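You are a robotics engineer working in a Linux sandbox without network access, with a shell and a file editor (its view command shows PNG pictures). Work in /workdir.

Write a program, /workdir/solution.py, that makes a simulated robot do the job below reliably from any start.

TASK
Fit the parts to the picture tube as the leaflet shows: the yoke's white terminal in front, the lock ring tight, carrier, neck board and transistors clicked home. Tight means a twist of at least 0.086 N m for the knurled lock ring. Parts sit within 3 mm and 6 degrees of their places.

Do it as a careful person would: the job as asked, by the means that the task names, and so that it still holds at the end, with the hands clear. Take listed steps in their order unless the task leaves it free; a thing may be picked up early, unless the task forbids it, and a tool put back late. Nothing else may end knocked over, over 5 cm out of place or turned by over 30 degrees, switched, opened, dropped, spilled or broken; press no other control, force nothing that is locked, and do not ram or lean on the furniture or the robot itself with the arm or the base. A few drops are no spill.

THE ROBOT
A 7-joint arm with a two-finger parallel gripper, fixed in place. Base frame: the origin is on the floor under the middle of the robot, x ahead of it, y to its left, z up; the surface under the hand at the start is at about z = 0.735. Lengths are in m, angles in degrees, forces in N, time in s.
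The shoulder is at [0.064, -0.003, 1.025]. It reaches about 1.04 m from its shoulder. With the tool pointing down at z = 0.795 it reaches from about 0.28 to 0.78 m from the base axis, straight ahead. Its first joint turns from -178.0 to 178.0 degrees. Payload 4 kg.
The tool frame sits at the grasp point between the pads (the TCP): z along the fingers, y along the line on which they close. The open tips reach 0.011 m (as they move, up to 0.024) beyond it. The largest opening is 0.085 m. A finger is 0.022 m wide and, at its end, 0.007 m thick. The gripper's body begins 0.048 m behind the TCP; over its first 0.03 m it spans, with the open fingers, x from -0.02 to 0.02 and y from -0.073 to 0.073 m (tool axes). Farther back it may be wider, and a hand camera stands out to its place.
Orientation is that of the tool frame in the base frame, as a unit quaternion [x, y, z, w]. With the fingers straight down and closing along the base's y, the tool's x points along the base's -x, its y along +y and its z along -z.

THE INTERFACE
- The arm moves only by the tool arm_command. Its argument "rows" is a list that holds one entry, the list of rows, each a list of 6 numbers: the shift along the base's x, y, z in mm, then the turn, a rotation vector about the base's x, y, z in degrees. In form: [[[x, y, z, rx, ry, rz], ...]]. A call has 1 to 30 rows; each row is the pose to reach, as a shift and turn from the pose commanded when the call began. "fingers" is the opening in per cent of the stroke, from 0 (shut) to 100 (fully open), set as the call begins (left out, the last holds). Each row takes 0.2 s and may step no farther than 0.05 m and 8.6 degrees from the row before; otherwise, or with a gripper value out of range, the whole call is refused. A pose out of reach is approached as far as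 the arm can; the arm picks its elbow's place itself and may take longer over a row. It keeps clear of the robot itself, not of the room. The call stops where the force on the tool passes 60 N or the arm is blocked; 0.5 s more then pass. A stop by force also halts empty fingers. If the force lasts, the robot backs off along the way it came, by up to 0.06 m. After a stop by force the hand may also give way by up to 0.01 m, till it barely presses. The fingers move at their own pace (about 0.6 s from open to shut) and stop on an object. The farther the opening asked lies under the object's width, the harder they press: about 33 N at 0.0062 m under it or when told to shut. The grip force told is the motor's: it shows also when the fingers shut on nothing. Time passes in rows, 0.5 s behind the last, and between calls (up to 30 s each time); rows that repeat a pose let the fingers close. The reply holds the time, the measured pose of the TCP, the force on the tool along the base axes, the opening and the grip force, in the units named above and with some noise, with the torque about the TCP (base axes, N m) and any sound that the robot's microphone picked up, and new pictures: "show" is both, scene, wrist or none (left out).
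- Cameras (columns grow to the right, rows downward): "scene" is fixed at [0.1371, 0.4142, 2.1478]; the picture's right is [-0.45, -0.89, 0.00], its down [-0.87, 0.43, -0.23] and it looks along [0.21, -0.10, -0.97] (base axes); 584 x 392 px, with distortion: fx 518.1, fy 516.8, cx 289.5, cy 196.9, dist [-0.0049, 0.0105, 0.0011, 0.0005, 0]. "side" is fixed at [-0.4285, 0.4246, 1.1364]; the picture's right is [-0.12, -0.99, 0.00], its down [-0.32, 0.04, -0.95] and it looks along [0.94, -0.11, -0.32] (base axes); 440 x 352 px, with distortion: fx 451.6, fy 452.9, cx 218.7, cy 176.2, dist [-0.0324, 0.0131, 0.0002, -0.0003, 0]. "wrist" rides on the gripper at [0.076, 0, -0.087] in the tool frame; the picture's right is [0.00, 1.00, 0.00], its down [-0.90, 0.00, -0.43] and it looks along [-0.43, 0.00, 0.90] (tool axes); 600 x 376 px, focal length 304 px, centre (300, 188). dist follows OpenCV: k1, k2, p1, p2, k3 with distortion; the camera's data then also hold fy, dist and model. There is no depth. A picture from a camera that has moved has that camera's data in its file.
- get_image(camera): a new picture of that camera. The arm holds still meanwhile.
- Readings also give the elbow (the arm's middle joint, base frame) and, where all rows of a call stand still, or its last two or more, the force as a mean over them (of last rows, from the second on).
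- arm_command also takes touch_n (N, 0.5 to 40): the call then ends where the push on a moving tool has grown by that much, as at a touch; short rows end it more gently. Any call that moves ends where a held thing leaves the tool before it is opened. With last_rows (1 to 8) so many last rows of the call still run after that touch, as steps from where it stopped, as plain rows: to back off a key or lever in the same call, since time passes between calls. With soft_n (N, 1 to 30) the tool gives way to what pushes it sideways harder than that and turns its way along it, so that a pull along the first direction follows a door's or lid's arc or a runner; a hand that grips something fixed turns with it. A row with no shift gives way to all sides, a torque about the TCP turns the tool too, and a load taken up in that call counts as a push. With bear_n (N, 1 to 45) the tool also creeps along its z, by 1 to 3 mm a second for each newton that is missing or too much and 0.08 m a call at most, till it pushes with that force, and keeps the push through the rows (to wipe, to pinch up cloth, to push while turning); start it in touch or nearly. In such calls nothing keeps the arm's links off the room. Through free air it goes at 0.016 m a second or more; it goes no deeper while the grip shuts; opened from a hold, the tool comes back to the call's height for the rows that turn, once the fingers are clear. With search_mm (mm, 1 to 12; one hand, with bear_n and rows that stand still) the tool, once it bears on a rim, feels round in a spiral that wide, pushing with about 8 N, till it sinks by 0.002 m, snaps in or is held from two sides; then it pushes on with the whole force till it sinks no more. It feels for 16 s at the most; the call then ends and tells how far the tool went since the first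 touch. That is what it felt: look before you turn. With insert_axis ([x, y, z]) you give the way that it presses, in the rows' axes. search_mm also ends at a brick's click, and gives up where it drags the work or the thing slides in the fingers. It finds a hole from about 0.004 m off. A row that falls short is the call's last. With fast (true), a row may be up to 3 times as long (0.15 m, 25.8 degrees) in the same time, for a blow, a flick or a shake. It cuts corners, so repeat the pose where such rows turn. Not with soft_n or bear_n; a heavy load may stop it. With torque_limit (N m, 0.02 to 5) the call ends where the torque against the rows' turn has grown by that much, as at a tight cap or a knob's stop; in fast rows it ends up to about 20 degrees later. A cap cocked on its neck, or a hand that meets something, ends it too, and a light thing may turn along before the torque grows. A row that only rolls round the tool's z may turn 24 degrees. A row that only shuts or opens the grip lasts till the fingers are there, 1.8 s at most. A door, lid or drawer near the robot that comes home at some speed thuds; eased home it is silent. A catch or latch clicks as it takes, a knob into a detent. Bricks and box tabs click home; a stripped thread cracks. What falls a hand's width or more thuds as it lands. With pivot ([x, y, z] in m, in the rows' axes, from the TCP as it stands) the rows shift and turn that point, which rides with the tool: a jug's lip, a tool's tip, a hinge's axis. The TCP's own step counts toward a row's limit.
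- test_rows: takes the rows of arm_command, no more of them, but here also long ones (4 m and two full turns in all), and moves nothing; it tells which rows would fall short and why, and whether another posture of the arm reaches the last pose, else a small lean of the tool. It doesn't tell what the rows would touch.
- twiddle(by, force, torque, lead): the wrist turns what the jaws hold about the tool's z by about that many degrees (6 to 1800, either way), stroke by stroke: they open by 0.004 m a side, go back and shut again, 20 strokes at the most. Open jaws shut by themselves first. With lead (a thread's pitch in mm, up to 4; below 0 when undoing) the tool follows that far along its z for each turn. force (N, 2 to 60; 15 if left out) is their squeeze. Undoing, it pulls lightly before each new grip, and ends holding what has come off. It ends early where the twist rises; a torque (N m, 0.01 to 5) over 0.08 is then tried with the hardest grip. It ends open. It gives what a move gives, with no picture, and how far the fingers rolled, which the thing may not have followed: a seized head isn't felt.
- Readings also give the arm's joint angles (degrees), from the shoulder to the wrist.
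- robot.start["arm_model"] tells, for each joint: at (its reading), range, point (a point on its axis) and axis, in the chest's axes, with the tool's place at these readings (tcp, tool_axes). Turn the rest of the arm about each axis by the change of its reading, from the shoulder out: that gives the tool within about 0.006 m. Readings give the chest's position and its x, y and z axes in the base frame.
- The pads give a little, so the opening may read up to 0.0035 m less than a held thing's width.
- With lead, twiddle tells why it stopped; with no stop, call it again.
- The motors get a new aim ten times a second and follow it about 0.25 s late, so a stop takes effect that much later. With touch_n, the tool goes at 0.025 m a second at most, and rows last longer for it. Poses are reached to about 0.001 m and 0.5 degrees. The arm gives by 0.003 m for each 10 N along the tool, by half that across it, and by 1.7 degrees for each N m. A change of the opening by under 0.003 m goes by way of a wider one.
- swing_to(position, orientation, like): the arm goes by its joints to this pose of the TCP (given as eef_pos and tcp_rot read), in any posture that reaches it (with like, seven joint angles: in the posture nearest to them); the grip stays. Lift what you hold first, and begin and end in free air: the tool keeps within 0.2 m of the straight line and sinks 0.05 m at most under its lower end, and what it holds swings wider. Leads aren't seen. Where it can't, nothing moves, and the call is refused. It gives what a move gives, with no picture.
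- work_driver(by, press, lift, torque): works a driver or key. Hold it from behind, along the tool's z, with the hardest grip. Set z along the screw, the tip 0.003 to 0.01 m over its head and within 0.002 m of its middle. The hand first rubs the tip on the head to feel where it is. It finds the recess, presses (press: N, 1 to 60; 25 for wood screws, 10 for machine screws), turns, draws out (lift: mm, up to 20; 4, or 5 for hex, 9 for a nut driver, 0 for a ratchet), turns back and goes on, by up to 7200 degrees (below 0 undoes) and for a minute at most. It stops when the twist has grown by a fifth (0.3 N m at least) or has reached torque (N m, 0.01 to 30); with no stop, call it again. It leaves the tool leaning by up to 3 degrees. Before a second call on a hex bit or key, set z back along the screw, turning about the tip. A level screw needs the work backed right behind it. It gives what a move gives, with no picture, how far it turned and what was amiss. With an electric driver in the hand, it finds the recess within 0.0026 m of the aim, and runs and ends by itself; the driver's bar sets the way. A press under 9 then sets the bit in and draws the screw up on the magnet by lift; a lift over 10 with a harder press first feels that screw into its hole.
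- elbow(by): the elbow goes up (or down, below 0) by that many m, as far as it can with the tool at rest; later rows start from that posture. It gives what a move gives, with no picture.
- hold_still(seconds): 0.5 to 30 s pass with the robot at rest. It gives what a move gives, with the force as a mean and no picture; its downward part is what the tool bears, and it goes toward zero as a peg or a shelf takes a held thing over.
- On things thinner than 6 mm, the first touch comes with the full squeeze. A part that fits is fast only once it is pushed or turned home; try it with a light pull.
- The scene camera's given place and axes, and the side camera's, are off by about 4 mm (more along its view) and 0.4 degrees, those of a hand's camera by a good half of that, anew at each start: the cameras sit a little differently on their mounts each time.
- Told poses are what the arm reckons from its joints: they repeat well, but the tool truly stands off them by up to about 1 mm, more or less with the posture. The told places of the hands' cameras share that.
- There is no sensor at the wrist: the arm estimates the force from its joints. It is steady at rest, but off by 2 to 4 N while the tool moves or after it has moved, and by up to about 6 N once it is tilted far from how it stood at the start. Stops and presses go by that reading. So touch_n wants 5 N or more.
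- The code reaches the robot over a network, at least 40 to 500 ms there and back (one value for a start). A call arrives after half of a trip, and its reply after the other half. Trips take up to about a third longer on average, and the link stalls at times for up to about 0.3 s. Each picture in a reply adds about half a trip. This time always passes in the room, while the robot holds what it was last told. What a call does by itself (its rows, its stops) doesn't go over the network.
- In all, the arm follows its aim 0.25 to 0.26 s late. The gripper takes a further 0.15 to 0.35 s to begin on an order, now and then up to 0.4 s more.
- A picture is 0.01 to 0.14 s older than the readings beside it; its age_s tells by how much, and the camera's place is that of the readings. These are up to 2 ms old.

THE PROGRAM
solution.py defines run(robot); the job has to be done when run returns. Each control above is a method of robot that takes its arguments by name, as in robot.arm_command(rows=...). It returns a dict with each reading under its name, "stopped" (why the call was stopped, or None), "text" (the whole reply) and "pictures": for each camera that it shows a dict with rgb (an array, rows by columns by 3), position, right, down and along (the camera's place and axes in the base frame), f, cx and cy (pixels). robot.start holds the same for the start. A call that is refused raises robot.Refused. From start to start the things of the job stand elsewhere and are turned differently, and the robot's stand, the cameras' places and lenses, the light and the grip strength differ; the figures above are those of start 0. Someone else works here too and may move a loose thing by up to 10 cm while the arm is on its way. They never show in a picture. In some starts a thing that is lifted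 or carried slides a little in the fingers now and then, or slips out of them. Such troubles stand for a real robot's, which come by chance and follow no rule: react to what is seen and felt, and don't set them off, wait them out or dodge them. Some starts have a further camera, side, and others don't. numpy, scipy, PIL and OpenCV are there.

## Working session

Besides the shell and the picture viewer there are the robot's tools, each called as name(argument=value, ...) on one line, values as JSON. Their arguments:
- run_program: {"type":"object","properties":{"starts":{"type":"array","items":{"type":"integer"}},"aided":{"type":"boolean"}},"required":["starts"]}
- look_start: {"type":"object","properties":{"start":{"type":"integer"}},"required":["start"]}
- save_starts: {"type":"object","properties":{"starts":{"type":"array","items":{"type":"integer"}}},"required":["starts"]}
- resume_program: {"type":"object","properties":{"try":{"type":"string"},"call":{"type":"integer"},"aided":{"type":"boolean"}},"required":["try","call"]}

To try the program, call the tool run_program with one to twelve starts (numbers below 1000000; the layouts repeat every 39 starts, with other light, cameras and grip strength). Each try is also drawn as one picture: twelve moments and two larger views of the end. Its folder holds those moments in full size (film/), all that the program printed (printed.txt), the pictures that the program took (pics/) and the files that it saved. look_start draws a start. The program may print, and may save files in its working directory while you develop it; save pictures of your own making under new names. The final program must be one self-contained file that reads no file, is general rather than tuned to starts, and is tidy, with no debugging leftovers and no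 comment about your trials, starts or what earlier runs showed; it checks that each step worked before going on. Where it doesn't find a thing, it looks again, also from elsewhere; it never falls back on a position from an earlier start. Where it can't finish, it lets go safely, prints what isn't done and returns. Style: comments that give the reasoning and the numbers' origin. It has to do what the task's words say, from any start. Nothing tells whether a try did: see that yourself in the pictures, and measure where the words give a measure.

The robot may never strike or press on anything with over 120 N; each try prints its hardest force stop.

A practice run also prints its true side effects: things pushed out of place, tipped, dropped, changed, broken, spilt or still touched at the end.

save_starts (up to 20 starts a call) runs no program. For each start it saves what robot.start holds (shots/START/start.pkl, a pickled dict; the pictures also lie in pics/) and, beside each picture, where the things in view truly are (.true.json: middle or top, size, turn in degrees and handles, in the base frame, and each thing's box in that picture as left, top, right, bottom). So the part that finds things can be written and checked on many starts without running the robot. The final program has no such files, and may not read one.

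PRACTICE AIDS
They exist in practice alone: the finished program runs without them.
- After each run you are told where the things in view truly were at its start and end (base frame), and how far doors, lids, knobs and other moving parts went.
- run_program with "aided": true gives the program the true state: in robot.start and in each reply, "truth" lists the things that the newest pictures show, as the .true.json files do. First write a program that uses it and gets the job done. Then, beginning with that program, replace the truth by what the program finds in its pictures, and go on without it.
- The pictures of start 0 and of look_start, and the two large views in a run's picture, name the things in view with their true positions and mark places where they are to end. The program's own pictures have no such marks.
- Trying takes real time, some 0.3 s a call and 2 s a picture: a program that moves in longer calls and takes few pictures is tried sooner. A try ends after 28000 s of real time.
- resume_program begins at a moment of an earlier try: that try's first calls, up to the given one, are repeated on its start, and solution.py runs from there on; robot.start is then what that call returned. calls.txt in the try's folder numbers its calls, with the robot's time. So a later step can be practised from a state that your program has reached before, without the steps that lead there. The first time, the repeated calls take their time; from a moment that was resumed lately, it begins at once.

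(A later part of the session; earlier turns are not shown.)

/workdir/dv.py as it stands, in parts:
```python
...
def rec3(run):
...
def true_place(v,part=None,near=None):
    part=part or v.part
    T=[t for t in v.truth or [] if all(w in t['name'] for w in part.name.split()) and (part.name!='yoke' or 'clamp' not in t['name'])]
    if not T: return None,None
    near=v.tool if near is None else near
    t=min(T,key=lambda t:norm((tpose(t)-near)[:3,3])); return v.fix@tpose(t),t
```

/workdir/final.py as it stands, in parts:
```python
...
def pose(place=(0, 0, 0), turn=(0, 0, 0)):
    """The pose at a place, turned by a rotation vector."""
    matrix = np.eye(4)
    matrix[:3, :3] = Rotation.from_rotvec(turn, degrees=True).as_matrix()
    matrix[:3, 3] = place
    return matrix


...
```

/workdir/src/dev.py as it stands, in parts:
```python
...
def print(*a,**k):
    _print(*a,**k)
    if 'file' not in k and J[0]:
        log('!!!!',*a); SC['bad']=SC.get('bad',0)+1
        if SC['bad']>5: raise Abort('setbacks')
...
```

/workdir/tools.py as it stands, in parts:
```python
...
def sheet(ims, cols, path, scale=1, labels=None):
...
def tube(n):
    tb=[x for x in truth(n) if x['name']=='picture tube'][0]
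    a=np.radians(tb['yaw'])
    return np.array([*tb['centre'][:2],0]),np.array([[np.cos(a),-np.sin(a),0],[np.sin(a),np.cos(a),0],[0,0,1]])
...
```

run_program(starts=[100,101,104,107,109,114], aided=true)

```text
start 100: the program ran to its end; ended at 978 s after 149 calls; force stops 0; side effects: none; picture: runs/030_start100/film.png
truly, at the start (base frame, m): picture tube middle [0.479, 0.45, 0.848], turned -45.0 degrees; deflection yoke middle [0.553, 0.263, 0.769], turned -80.0 degrees; yoke clamp middle [0.68, 0.371, 0.751], turned -152.0 degrees; black magnet ring middle [0.284, 0.694, 0.765], turned -45.0 degrees; black magnet ring middle [0.27, 0.581, 0.765], turned -45.0 degrees; white spacer ring middle [0.171, 0.68, 0.765], turned -45.0 degrees; red magnet ring middle [0.383, 0.595, 0.765], turned -45.0 degrees; red magnet ring middle [0.221, 0.631, 0.765], turned -45.0 degrees; white spacer ring middle [0.334, 0.645, 0.765], turned -45.0 degrees; blue magnet ring middle [0.32, 0.532, 0.765], turned -45.0 degrees; blue magnet ring middle [0.235, 0.744, 0.765], turned -45.0 degrees; ring carrier middle [0.626, 0.218, 0.767], turned -45.0 degrees; knurled lock ring middle [0.7, 0.293, 0.751], turned -45.0 degrees; neck board middle [0.769, 0.224, 0.757], turned -45.0 degrees; red gun transistor middle [0.714, 0.17, 0.765], turned -45.0 degrees; green gun transistor middle [0.66, 0.116, 0.765], turned -45.0 degrees
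truly, at the end (base frame, m): picture tube middle [0.479, 0.45, 0.848], turned -45.0 degrees; deflection yoke middle [0.479, 0.45, 0.861], turned -45.0 degrees; yoke clamp middle [0.481, 0.448, 0.889], turned -47.0 degrees; black magnet ring middle [0.284, 0.694, 0.765], turned -45.0 degrees; black magnet ring middle [0.27, 0.581, 0.765], turned -45.0 degrees; white spacer ring middle [0.171, 0.68, 0.765], turned -45.0 degrees; red magnet ring middle [0.383, 0.595, 0.765], turned -45.0 degrees; red magnet ring middle [0.221, 0.631, 0.765], turned -45.0 degrees; white spacer ring middle [0.334, 0.645, 0.765], turned -45.0 degrees; blue magnet ring middle [0.32, 0.532, 0.765], turned -45.0 degrees; blue magnet ring middle [0.235, 0.744, 0.765], turned -45.0 degrees; ring carrier middle [0.668, 0.182, 0.767], turned -171.0 degrees; knurled lock ring middle [0.7, 0.293, 0.751], turned -45.0 degrees; neck board middle [0.769, 0.224, 0.757], turned -45.0 degrees; red gun transistor middle [0.714, 0.17, 0.765], turned -45.0 degrees; green gun transistor middle [0.66, 0.116, 0.765], turned -45.0 degrees
clamp: dropped on purpose
carrier: dropped on purpose
carrier: it was not found where the hand can get at it
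carrier: it was not found where the hand can get at it
carrier: it was not found where the hand can get at it
carrier: it was not found where the hand can get at it
carrier: it was not found where the hand can get at it
ABORT setbacks

start 101: the program ran to its end; ended at 818 s after 102 calls; force stops 0; side effects: none; picture: runs/030_start101/film.png
truly, at the start (base frame, m): picture tube middle [0.507, -0.07, 0.848], turned -90.0 degrees; deflection yoke middle [0.427, -0.255, 0.769], turned -125.0 degrees; yoke clamp middle [0.641, -0.34, 0.751], turned 40.0 degrees; black magnet ring middle [0.542, 0.24, 0.765], turned -90.0 degrees; black magnet ring middle [0.452, 0.17, 0.765], turned -90.0 degrees; white spacer ring middle [0.452, 0.31, 0.765], turned -90.0 degrees; red magnet ring middle [0.542, 0.1, 0.765], turned -90.0 degrees; red magnet ring middle [0.452, 0.24, 0.765], turned -90.0 degrees; white spacer ring middle [0.542, 0.17, 0.765], turned -90.0 degrees; blue magnet ring middle [0.452, 0.1, 0.765], turned -90.0 degrees; blue magnet ring middle [0.542, 0.31, 0.765], turned -90.0 degrees; ring carrier middle [0.447, -0.338, 0.767], turned -90.0 degrees; knurled lock ring middle [0.552, -0.338, 0.751], turned -90.0 degrees; neck board middle [0.565, -0.437, 0.757], turned -79.0 degrees; red gun transistor middle [0.475, -0.435, 0.765], turned -90.0 degrees; green gun transistor middle [0.399, -0.435, 0.765], turned -90.0 degrees
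truly, at the end (base frame, m): picture tube middle [0.507, -0.07, 0.848], turned -90.0 degrees; deflection yoke middle [0.474, -0.324, 0.772], turned 56.0 degrees; yoke clamp middle [0.641, -0.34, 0.751], turned 40.0 degrees; black magnet ring middle [0.542, 0.24, 0.765], turned -90.0 degrees; black magnet ring middle [0.452, 0.17, 0.765], turned -90.0 degrees; white spacer ring middle [0.452, 0.31, 0.765], turned -90.0 degrees; red magnet ring middle [0.542, 0.1, 0.765], turned -90.0 degrees; red magnet ring middle [0.452, 0.24, 0.765], turned -90.0 degrees; white spacer ring middle [0.542, 0.17, 0.765], turned -90.0 degrees; blue magnet ring middle [0.452, 0.1, 0.765], turned -90.0 degrees; blue magnet ring middle [0.542, 0.31, 0.765], turned -90.0 degrees; ring carrier middle [0.445, -0.378, 0.767], turned -92.0 degrees; knurled lock ring middle [0.552, -0.338, 0.751], turned -90.0 degrees; neck board middle [0.565, -0.437, 0.757], turned -79.0 degrees; red gun transistor middle [0.475, -0.435, 0.765], turned -90.0 degrees; green gun transistor middle [0.399, -0.435, 0.765], turned -90.0 degrees
yoke: dropped on purpose
yoke: the fingers did not close on it
yoke: the fingers did not close on it
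yoke: it was not found where the hand can get at it
yoke: it was not found where the hand can get at it
yoke: it was not found where the hand can get at it
ABORT setbacks

start 104: the program ran to its end; ended at 1314 s after 269 calls; force stops 0; side effects: none; picture: runs/030_start104/film.png
truly, at the start (base frame, m): picture tube middle [0.507, -0.02, 0.848], turned -90.0 degrees; deflection yoke middle [0.427, -0.205, 0.769], turned -125.0 degrees; yoke clamp middle [0.588, -0.204, 0.751], turned -18.0 degrees; black magnet ring middle [0.542, 0.29, 0.765], turned -90.0 degrees; black magnet ring middle [0.452, 0.22, 0.765], turned -90.0 degrees; white spacer ring middle [0.452, 0.36, 0.765], turned -90.0 degrees; red magnet ring middle [0.542, 0.15, 0.765], turned -90.0 degrees; red magnet ring middle [0.452, 0.29, 0.765], turned -90.0 degrees; white spacer ring middle [0.542, 0.22, 0.765], turned -90.0 degrees; blue magnet ring middle [0.452, 0.15, 0.765], turned -90.0 degrees; blue magnet ring middle [0.542, 0.36, 0.765], turned -90.0 degrees; ring carrier middle [0.447, -0.288, 0.767], turned -90.0 degrees; knurled lock ring middle [0.552, -0.288, 0.751], turned -90.0 degrees; neck board middle [0.565, -0.403, 0.757], turned 53.0 degrees; red gun transistor middle [0.475, -0.385, 0.765], turned -90.0 degrees; green gun transistor middle [0.399, -0.385, 0.765], turned -90.0 degrees
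truly, at the end (base frame, m): picture tube middle [0.507, -0.02, 0.848], turned -90.0 degrees; deflection yoke middle [0.507, -0.02, 0.861], turned -90.0 degrees; yoke clamp middle [0.507, -0.024, 0.889], turned -90.0 degrees; black magnet ring middle [0.507, -0.02, 0.9], turned -90.0 degrees; black magnet ring middle [0.508, -0.02, 0.903], turned -90.0 degrees; white spacer ring middle [0.507, -0.02, 0.906], turned -90.0 degrees; red magnet ring middle [0.507, -0.02, 0.909], turned -90.0 degrees; red magnet ring middle [0.489, 0.096, 0.759], turned -99.0 degrees; white spacer ring middle [0.542, 0.22, 0.765], turned -90.0 degrees; blue magnet ring middle [0.452, 0.15, 0.765], turned -90.0 degrees; blue magnet ring middle [0.542, 0.36, 0.765], turned -90.0 degrees; ring carrier middle [0.507, -0.02, 0.915], turned 71.0 degrees; knurled lock ring middle [0.552, -0.288, 0.751], turned -90.0 degrees; neck board middle [0.565, -0.403, 0.757], turned 53.0 degrees; red gun transistor middle [0.475, -0.385, 0.765], turned -90.0 degrees; green gun transistor middle [0.399, -0.385, 0.765], turned -90.0 degrees
clamp: dropped on purpose
carrier: dropped on purpose
carrier: it needs a new grip
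red magnet ring: dropped on purpose
red magnet ring: it was not found where the hand can get at it
red magnet ring: it was not found where the hand can get at it
red magnet ring: it was not found where the hand can get at it
red magnet ring: it was not found where the hand can get at it
red magnet ring: it was not found where the hand can get at it
red magnet ring: it was not found where the hand can get at it
ABORT setbacks

start 107: the program ran to its end; ended at 1011 s after 210 calls; force stops 0; side effects: none; picture: runs/030_start107/film.png
truly, at the start (base frame, m): picture tube middle [0.372, 0.415, 0.848], turned -45.0 degrees; deflection yoke middle [0.447, 0.228, 0.769], turned -80.0 degrees; yoke clamp middle [0.742, 0.128, 0.74], turned 167.0 degrees; black magnet ring middle [0.178, 0.659, 0.765], turned -45.0 degrees; black magnet ring middle [0.164, 0.546, 0.765], turned -45.0 degrees; white spacer ring middle [0.065, 0.645, 0.765], turned -45.0 degrees; red magnet ring middle [0.277, 0.56, 0.765], turned -45.0 degrees; red magnet ring middle [0.114, 0.595, 0.765], turned -45.0 degrees; white spacer ring middle [0.227, 0.61, 0.765], turned -45.0 degrees; blue magnet ring middle [0.213, 0.496, 0.765], turned -45.0 degrees; blue magnet ring middle [0.128, 0.709, 0.765], turned -45.0 degrees; ring carrier middle [0.52, 0.183, 0.767], turned -45.0 degrees; knurled lock ring middle [0.594, 0.258, 0.751], turned -45.0 degrees; neck board middle [0.662, 0.189, 0.757], turned -45.0 degrees; red gun transistor middle [0.608, 0.135, 0.765], turned -45.0 degrees; green gun transistor middle [0.554, 0.081, 0.765], turned -45.0 degrees
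truly, at the end (base frame, m): picture tube middle [0.372, 0.415, 0.848], turned -45.0 degrees; deflection yoke middle [0.372, 0.415, 0.861], turned -45.0 degrees; yoke clamp middle [0.376, 0.412, 0.889], turned -45.0 degrees; black magnet ring middle [0.373, 0.415, 0.9], turned -45.0 degrees; black magnet ring middle [0.373, 0.415, 0.903], turned -45.0 degrees; white spacer ring middle [0.373, 0.416, 0.906], turned -120.0 degrees; red magnet ring middle [0.373, 0.415, 0.909], turned -45.0 degrees; red magnet ring middle [0.211, 0.528, 0.763], turned -45.0 degrees; white spacer ring middle [0.227, 0.61, 0.765], turned -45.0 degrees; blue magnet ring middle [0.214, 0.496, 0.765], turned -46.0 degrees; blue magnet ring middle [0.128, 0.709, 0.765], turned -45.0 degrees; ring carrier middle [0.372, 0.415, 0.915], turned 60.0 degrees; knurled lock ring middle [0.594, 0.258, 0.751], turned -45.0 degrees; neck board middle [0.662, 0.189, 0.757], turned -45.0 degrees; red gun transistor middle [0.608, 0.135, 0.765], turned -45.0 degrees; green gun transistor middle [0.554, 0.081, 0.765], turned -45.0 degrees
red magnet ring: dropped on purpose
red magnet ring: it was not found where the hand can get at it
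red magnet ring: it was not found where the hand can get at it
red magnet ring: it was not found where the hand can get at it
red magnet ring: it was not found where the hand can get at it
red magnet ring: it was not found where the hand can get at it
red magnet ring: it was not found where the hand can get at it
ABORT setbacks

start 109: the program ran to its end; ended at 600 s after 88 calls; force stops 0; side effects: crt yoke on the floor; picture: runs/030_start109/film.png
truly, at the start (base frame, m): picture tube middle [0.507, -0.02, 0.848], turned -90.0 degrees; deflection yoke middle [0.427, -0.205, 0.769], turned -125.0 degrees; yoke clamp middle [0.345, -0.386, 0.751], turned 58.0 degrees; black magnet ring middle [0.542, 0.29, 0.765], turned -90.0 degrees; black magnet ring middle [0.452, 0.22, 0.765], turned -90.0 degrees; white spacer ring middle [0.452, 0.36, 0.765], turned -90.0 degrees; red magnet ring middle [0.542, 0.15, 0.765], turned -90.0 degrees; red magnet ring middle [0.452, 0.29, 0.765], turned -90.0 degrees; white spacer ring middle [0.542, 0.22, 0.765], turned -90.0 degrees; blue magnet ring middle [0.452, 0.15, 0.765], turned -90.0 degrees; blue magnet ring middle [0.542, 0.36, 0.765], turned -90.0 degrees; ring carrier middle [0.447, -0.288, 0.767], turned -90.0 degrees; knurled lock ring middle [0.538, -0.293, 0.751], turned -75.0 degrees; neck board middle [0.552, -0.385, 0.757], turned -90.0 degrees; red gun transistor middle [0.475, -0.385, 0.765], turned -90.0 degrees; green gun transistor middle [0.399, -0.385, 0.765], turned -90.0 degrees
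truly, at the end (base frame, m): picture tube middle [0.507, -0.02, 0.848], turned -90.0 degrees; deflection yoke middle [-0.003, -0.21, 0.071], turned 70.0 degrees; yoke clamp middle [0.345, -0.386, 0.751], turned 58.0 degrees; black magnet ring middle [0.542, 0.29, 0.765], turned -90.0 degrees; black magnet ring middle [0.452, 0.22, 0.765], turned -90.0 degrees; white spacer ring middle [0.452, 0.36, 0.765], turned -90.0 degrees; red magnet ring middle [0.542, 0.15, 0.765], turned -90.0 degrees; red magnet ring middle [0.452, 0.29, 0.765], turned -90.0 degrees; white spacer ring middle [0.542, 0.22, 0.765], turned -90.0 degrees; blue magnet ring middle [0.452, 0.15, 0.765], turned -90.0 degrees; blue magnet ring middle [0.542, 0.36, 0.765], turned -90.0 degrees; ring carrier middle [0.501, -0.331, 0.763], turned -125.0 degrees; knurled lock ring middle [0.538, -0.293, 0.751], turned -75.0 degrees; neck board middle [0.552, -0.385, 0.757], turned -90.0 degrees; red gun transistor middle [0.475, -0.385, 0.765], turned -90.0 degrees; green gun transistor middle [0.399, -0.385, 0.765], turned -90.0 degrees
yoke: dropped on purpose
yoke: the fingers did not close on it
yoke: the fingers did not close on it
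yoke: the fingers did not close on it
yoke: it was not found where the hand can get at it
yoke: it was not found where the hand can get at it
ABORT setbacks

start 114: the program ran to its end; ended at 725 s after 91 calls; force stops 0; side effects: none; picture: runs/030_start114/film.png
truly, at the start (base frame, m): picture tube middle [0.514, 0.274, 0.848], turned -45.0 degrees; deflection yoke middle [0.588, 0.087, 0.769], turned -80.0 degrees; yoke clamp middle [0.866, 0.085, 0.751], turned 52.0 degrees; black magnet ring middle [0.319, 0.518, 0.765], turned -45.0 degrees; black magnet ring middle [0.305, 0.405, 0.765], turned -45.0 degrees; white spacer ring middle [0.206, 0.504, 0.765], turned -45.0 degrees; red magnet ring middle [0.418, 0.419, 0.765], turned -45.0 degrees; red magnet ring middle [0.256, 0.454, 0.765], turned -45.0 degrees; white spacer ring middle [0.369, 0.468, 0.765], turned -45.0 degrees; blue magnet ring middle [0.355, 0.355, 0.765], turned -45.0 degrees; blue magnet ring middle [0.27, 0.567, 0.765], turned -45.0 degrees; ring carrier middle [0.661, 0.042, 0.767], turned -45.0 degrees; knurled lock ring middle [0.735, 0.116, 0.751], turned -45.0 degrees; neck board middle [0.804, 0.048, 0.757], turned -45.0 degrees; red gun transistor middle [0.75, -0.007, 0.765], turned -45.0 degrees; green gun transistor middle [0.696, -0.061, 0.765], turned -45.0 degrees
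truly, at the end (base frame, m): picture tube middle [0.514, 0.274, 0.848], turned -45.0 degrees; deflection yoke middle [0.596, 0.096, 0.772], turned 148.0 degrees; yoke clamp middle [0.866, 0.085, 0.751], turned 52.0 degrees; black magnet ring middle [0.319, 0.518, 0.765], turned -45.0 degrees; black magnet ring middle [0.305, 0.405, 0.765], turned -45.0 degrees; white spacer ring middle [0.206, 0.504, 0.765], turned -45.0 degrees; red magnet ring middle [0.418, 0.419, 0.765], turned -45.0 degrees; red magnet ring middle [0.256, 0.454, 0.765], turned -45.0 degrees; white spacer ring middle [0.369, 0.468, 0.765], turned -45.0 degrees; blue magnet ring middle [0.355, 0.355, 0.765], turned -45.0 degrees; blue magnet ring middle [0.27, 0.567, 0.765], turned -45.0 degrees; ring carrier middle [0.661, 0.042, 0.767], turned -45.0 degrees; knurled lock ring middle [0.735, 0.116, 0.751], turned -45.0 degrees; neck board middle [0.804, 0.048, 0.757], turned -45.0 degrees; red gun transistor middle [0.75, -0.007, 0.765], turned -45.0 degrees; green gun transistor middle [0.696, -0.061, 0.765], turned -45.0 degrees
yoke: dropped on purpose
yoke: it was not found where the hand can get at it
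yoke: it was not found where the hand can get at it
yoke: it was not found where the hand can get at it
yoke: the fingers did not close on it
yoke: the fingers did not close on it
ABORT setbacks
```

```bash
cd /workdir; for s in 100 101 114; do echo "#### $s"; awk '/DROPPED/{n=NR} {a[NR]=$0} END{for(i=n;i<n+24&&i<=NR;i++)print a[i]}' runs/030_start$s/log.txt | cut -c1-165; done
```

```text
#### 100
 262.2   DROPPED 0.74 [  48.7  -11.5 1030.6] y103.7 t179.9
 264.5 !!!! carrier: dropped on purpose
 264.5   release at - F [0.3, 0.2, -0.5]
 270.4   inspect#27 False None [0.08, 0.12] 
 283.6 stock: missing [] 33s
 283.6   plan c2 w28.8 lean 0 roll 28 inpart [-0.   0.  50.8] y45.0 t0.0 0.1s
 317.7   locate#31 1 10 [324.5 -62.7 735. ] y44.9 t0.0 0.16 [0.15, 0.2, 0.2, 0.23, 0.19] ERR[  1.4  -6.8 -11. ] y-0.1 truetilt 180
 317.7   locate#31 1 50 [324.7 -62.9 735. ] y44.9 t0.0 0.16 [0.15, 0.2, 0.18, 0.24, 0.2] ERR[  1.6  -7.  -11. ] y-0.1 truetilt 180
 328.3   plan None 1.0s
 336.1   locate#35 1 10 [ 44.  -24.7 767.3] y89.7 t96.2 0.3 [0.0, 0.0, 0.4, 0.0, 0.22] ERR[-279.2   31.1   21.3] y-0.3 truetilt 180
 341.4   locate#36 2 6 [ 44.9 -24.1 767. ] y87.5 t90.5 0.36 [0.0, 0.0, 0.41, 0.0, 0.0] ERR[-278.3   31.8   21. ] y-0.5 truetilt 180
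 341.4   plan None 1.3s
 341.4   plan None 0.9s
 352.8   locate#37 1 10 None 0 [0.0, 0.0, 0.0, 0.0, 0.0] 
 352.8   locate#37 1 50 None 0 [0.0, 0.0, 0.0, 0.0, 0.0] 
 352.8   plan None 1.0s
 364.4   locate#38 1 10 [ 44.3  18.4 767.2] y90.9 t93.6 0.4 [0.0, 0.0, 0.5, 0.0, 0.29] ERR[-278.9   74.3   21.2] y-0.1 truetilt 180
 369.4   locate#39 2 6 [ 44.5  17.9 767.1] y92.0 t92.2 0.35 [0.0, 0.0, 0.4, 0.0, 0.0] ERR[-278.6   73.7   21.1] y0.0 truetilt 180
 369.4   plan None 1.1s
 369.4   plan None 6.1s
 402.1   locate#40 1 10 None 0 [0.0, 0.0, 0.0, 0.0, 0.0] 
 402.1   locate#40 1 50 None 0 [0.0, 0.0, 0.0, 0.0, 0.0] 
 402.1 !!!! carrier: it was not found where the hand can get at it
 415.6 stock: missing [] 26s
#### 101
  83.5   DROPPED 0.55 [  30.5  -13.8 1030.1] y84.1 t179.8
  85.8 !!!! yoke: dropped on purpose
  85.8   release at - F [-0.9, 0.9, -0.2]
  94.9     turn 1 0 lead 0.3
 103.4     turn 2 6 lead 1.2
 108.8     turn 3 -6 lead 1.8
 111.2   inspect#12 False [ 2.3 -0.1 -0.2] y-6.0 t1.6 [0.12, 0.13] ERR[-251.7   32.9  109.8] y-152.0 truetilt 103
 111.2   plan c23 w46 lean 20 roll 4 inpart [  0.  -10.3  60.2] y90.0 t20.0 0.5s
 127.3   release at - F [-2.9, 2.3, 1.1]
 130.8 !!!! yoke: the fingers did not close on it
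 136.3     turn 1 -96 lead 0.1
 144.7     turn 2 0 lead 0.3
 150.2     turn 3 -6 lead 2.3
 152.6   inspect#16 False [ 2.6 -0.1 -0.1] y-6.0 t2.3 [0.09, 0.11] ERR[-251.4   32.9  109.9] y-152.0 truetilt 103
 152.6   plan c23 w46 lean 20 roll 3 inpart [ 0.  10.3 60.2] y90.0 t20.0 0.5s
 168.8   release at - F [-0.9, 2.1, 0.5]
 172.4 !!!! yoke: the fingers did not close on it
 177.9   inspect#17 False None [0.22, 0.25] 
 198.5   swing J [-58  21  -5  80 -20  65  60]
 199.8 stock: missing [] 31s
 199.8   plan c89 w46 lean 50 roll -31 inpart [  2.9 -10.8  59.2] y-75.0 t45.0 0.6s
 234.6   locate#21 1 10 [277.9 -23.7 778.9] y129.2 t98.3 0.17 [0.08, 0.09, 0.22, 0.17, 0.23, 0.27] ERR[23.9  9.3 50.9] y-16.8 truetilt 103
 234.6   locate#21 1 50 [277.9 -23.7 778.9] y129.2 t98.3 0.17 [0.08, 0.06, 0.22, 0.13, 0.23, 0.27] ERR[23.9  9.3 50.9] y-16.8 truetilt 103
 247.4   plan None 0.3s
#### 114
  67.9   DROPPED 0.26 [  61.   -26.  1030.6] y78.6 t179.6
  70.2 !!!! yoke: dropped on purpose
  70.2   release at - F [1.1, -0.2, 1.0]
  92.6   swing J [-14  33 -12  61 -14  70  52]
  93.9 stock: missing [] 11s
  93.9   plan c91 w46 lean 52 roll 62 inpart [ -6.7 -11.7  58.1] y-120.0 t52.0 0.4s
 109.9   locate#12 1 10 [174.6 -45.7 777.9] y-154.9 t94.2 0.2 [0.13, 0.14, 0.15, 0.17, 0.28, 0.3] ERR[-9.2 22.2 53.9] y12.1 truetilt 103
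 109.9   locate#12 1 50 [173.4 -46.4 778.3] y-155.5 t92.9 0.19 [0.14, 0.11, 0.15, 0.19, 0.27, 0.29] ERR[-10.5  21.5  54.3] y11.5 truetilt 103
 121.0   plan c85 w46 lean 50 roll -7 inpart [ 0.  13.5 58.1] y90.0 t52.0 0.5s
 156.5   locate#16 1 10 [ 474.1 -163.7  746. ] y-65.5 t0.0 0.04 [0.04, 0.03, 0.05, 0.08, 0.09] ERR[290.3 -95.8  22. ] y101.5 truetilt 103
 156.5   locate#16 1 50 [ 475.7 -127.6  746. ] y-65.5 t0.0 0.05 [0.05, 0.05, 0.06, 0.08, 0.12] ERR[291.9 -59.7  22. ] y101.5 truetilt 103
 156.5   plan None 1.7s
 191.9   locate#17 1 10 [-61.7  42.1 746. ] y-45.0 t0.0 0.11 [0.11, 0.01, 0.1, 0.0, 0.19] ERR[-245.5  110.    22. ] y122.0 truetilt 103
 191.9   locate#17 1 50 [  2.   74.7 780.3] y1.8 t89.7 0.22 [0.09, 0.01, 0.12, 0.0, 0.3, 0.32] ERR[-181.9  142.6   56.3] y168.8 truetilt 103
 191.9   plan None 2.0s
 224.5   locate#18 1 10 [ 44.9 -63.3 778.2] y-173.5 t92.2 0.24 [0.09, 0.0, 0.11, 0.0, 0.34, 0.34] ERR[-139.     4.6   54.2] y-6.5 truetilt 103
 230.2   locate#19 2 6 [ 43.8 -65.9 778.3] y-172.4 t96.3 0.26 [0.0, 0.29, 0.31, 0.0, 0.26, 0.26] ERR[-140.     2.    54.3] y-5.4 truetilt 103
 230.2     turn 2 0 lead 1.4
 241.1     turn 3 0 lead 1.5
 241.1   plan None 0.3s
 241.1   plan None 2.2s
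 276.6   locate#21 1 10 [ 57.3  49.9 735. ] y46.0 t0.0 0.23 [0.27, 0.12, 0.24, 0.25, 0.3, 0.21] ERR[-126.5  117.8   11. ] y-147.0 truetilt 103
 283.0   locate#22 2 6 [ 54.5  47.7 735. ] y46.0 t0.0 0.19 [0.09, 0.21, 0.12, 0.1, 0.19] ERR[-129.4  115.6   11. ] y-147.0 truetilt 103
 283.0 !!!! yoke: it was not found where the hand can get at it
```

```bash
cd /workdir; cat > tmp/d.py <<'EOF'
from dv import *
ims=[];L=[]
for s in (100,101,104,107,109,114):
    V=rec3(f'030_start{s}'); n=V[-1].n
    c=[]
    for k,v in enumerate(V):
        if v.n!=n or v.tag not in('close_in','another_view','look_down'): continue
        tp,t=true_place(v,near=v.tube@pose((0,0,700)) if s not in(104,107) else None)
        c.append((k,v.tag,t and (t['tilt'],t['centre'])))
    first=[k for k,tag,t in c if tag=='look_down'][0]
    ks=[k for k,tag,t in c if k>first and tag!='look_down'][:2]
    print(s,[x for x in c if x[0] in ks])
    for k in ks: ims.append(V[k].rgb); L.append(f'{s}#{k}')
sheet(ims,3,'tmp/a.png',labels=L)
EOF
python tmp/d.py
```

```text
100 [(31, 'close_in', (180, [0.668, 0.182, 0.767])), (35, 'close_in', (180, [0.668, 0.182, 0.767]))]
101 [(8, 'close_in', (0, [0.427, -0.255, 0.769])), (10, 'another_view', (103, [0.474, -0.324, 0.772]))]
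104 [(58, 'close_in', (35, [0.489, 0.096, 0.759])), (59, 'another_view', (35, [0.489, 0.096, 0.759]))]
107 [(46, 'close_in', (22, [0.211, 0.528, 0.763])), (47, 'another_view', (22, [0.211, 0.528, 0.763]))]
109 [(8, 'close_in', (0, [0.427, -0.205, 0.769])), (10, 'another_view', (103, [-0.003, -0.21, 0.071]))]
114 [(8, 'close_in', (0, [0.588, 0.087, 0.769])), (12, 'close_in', (103, [0.596, 0.096, 0.772]))]
```

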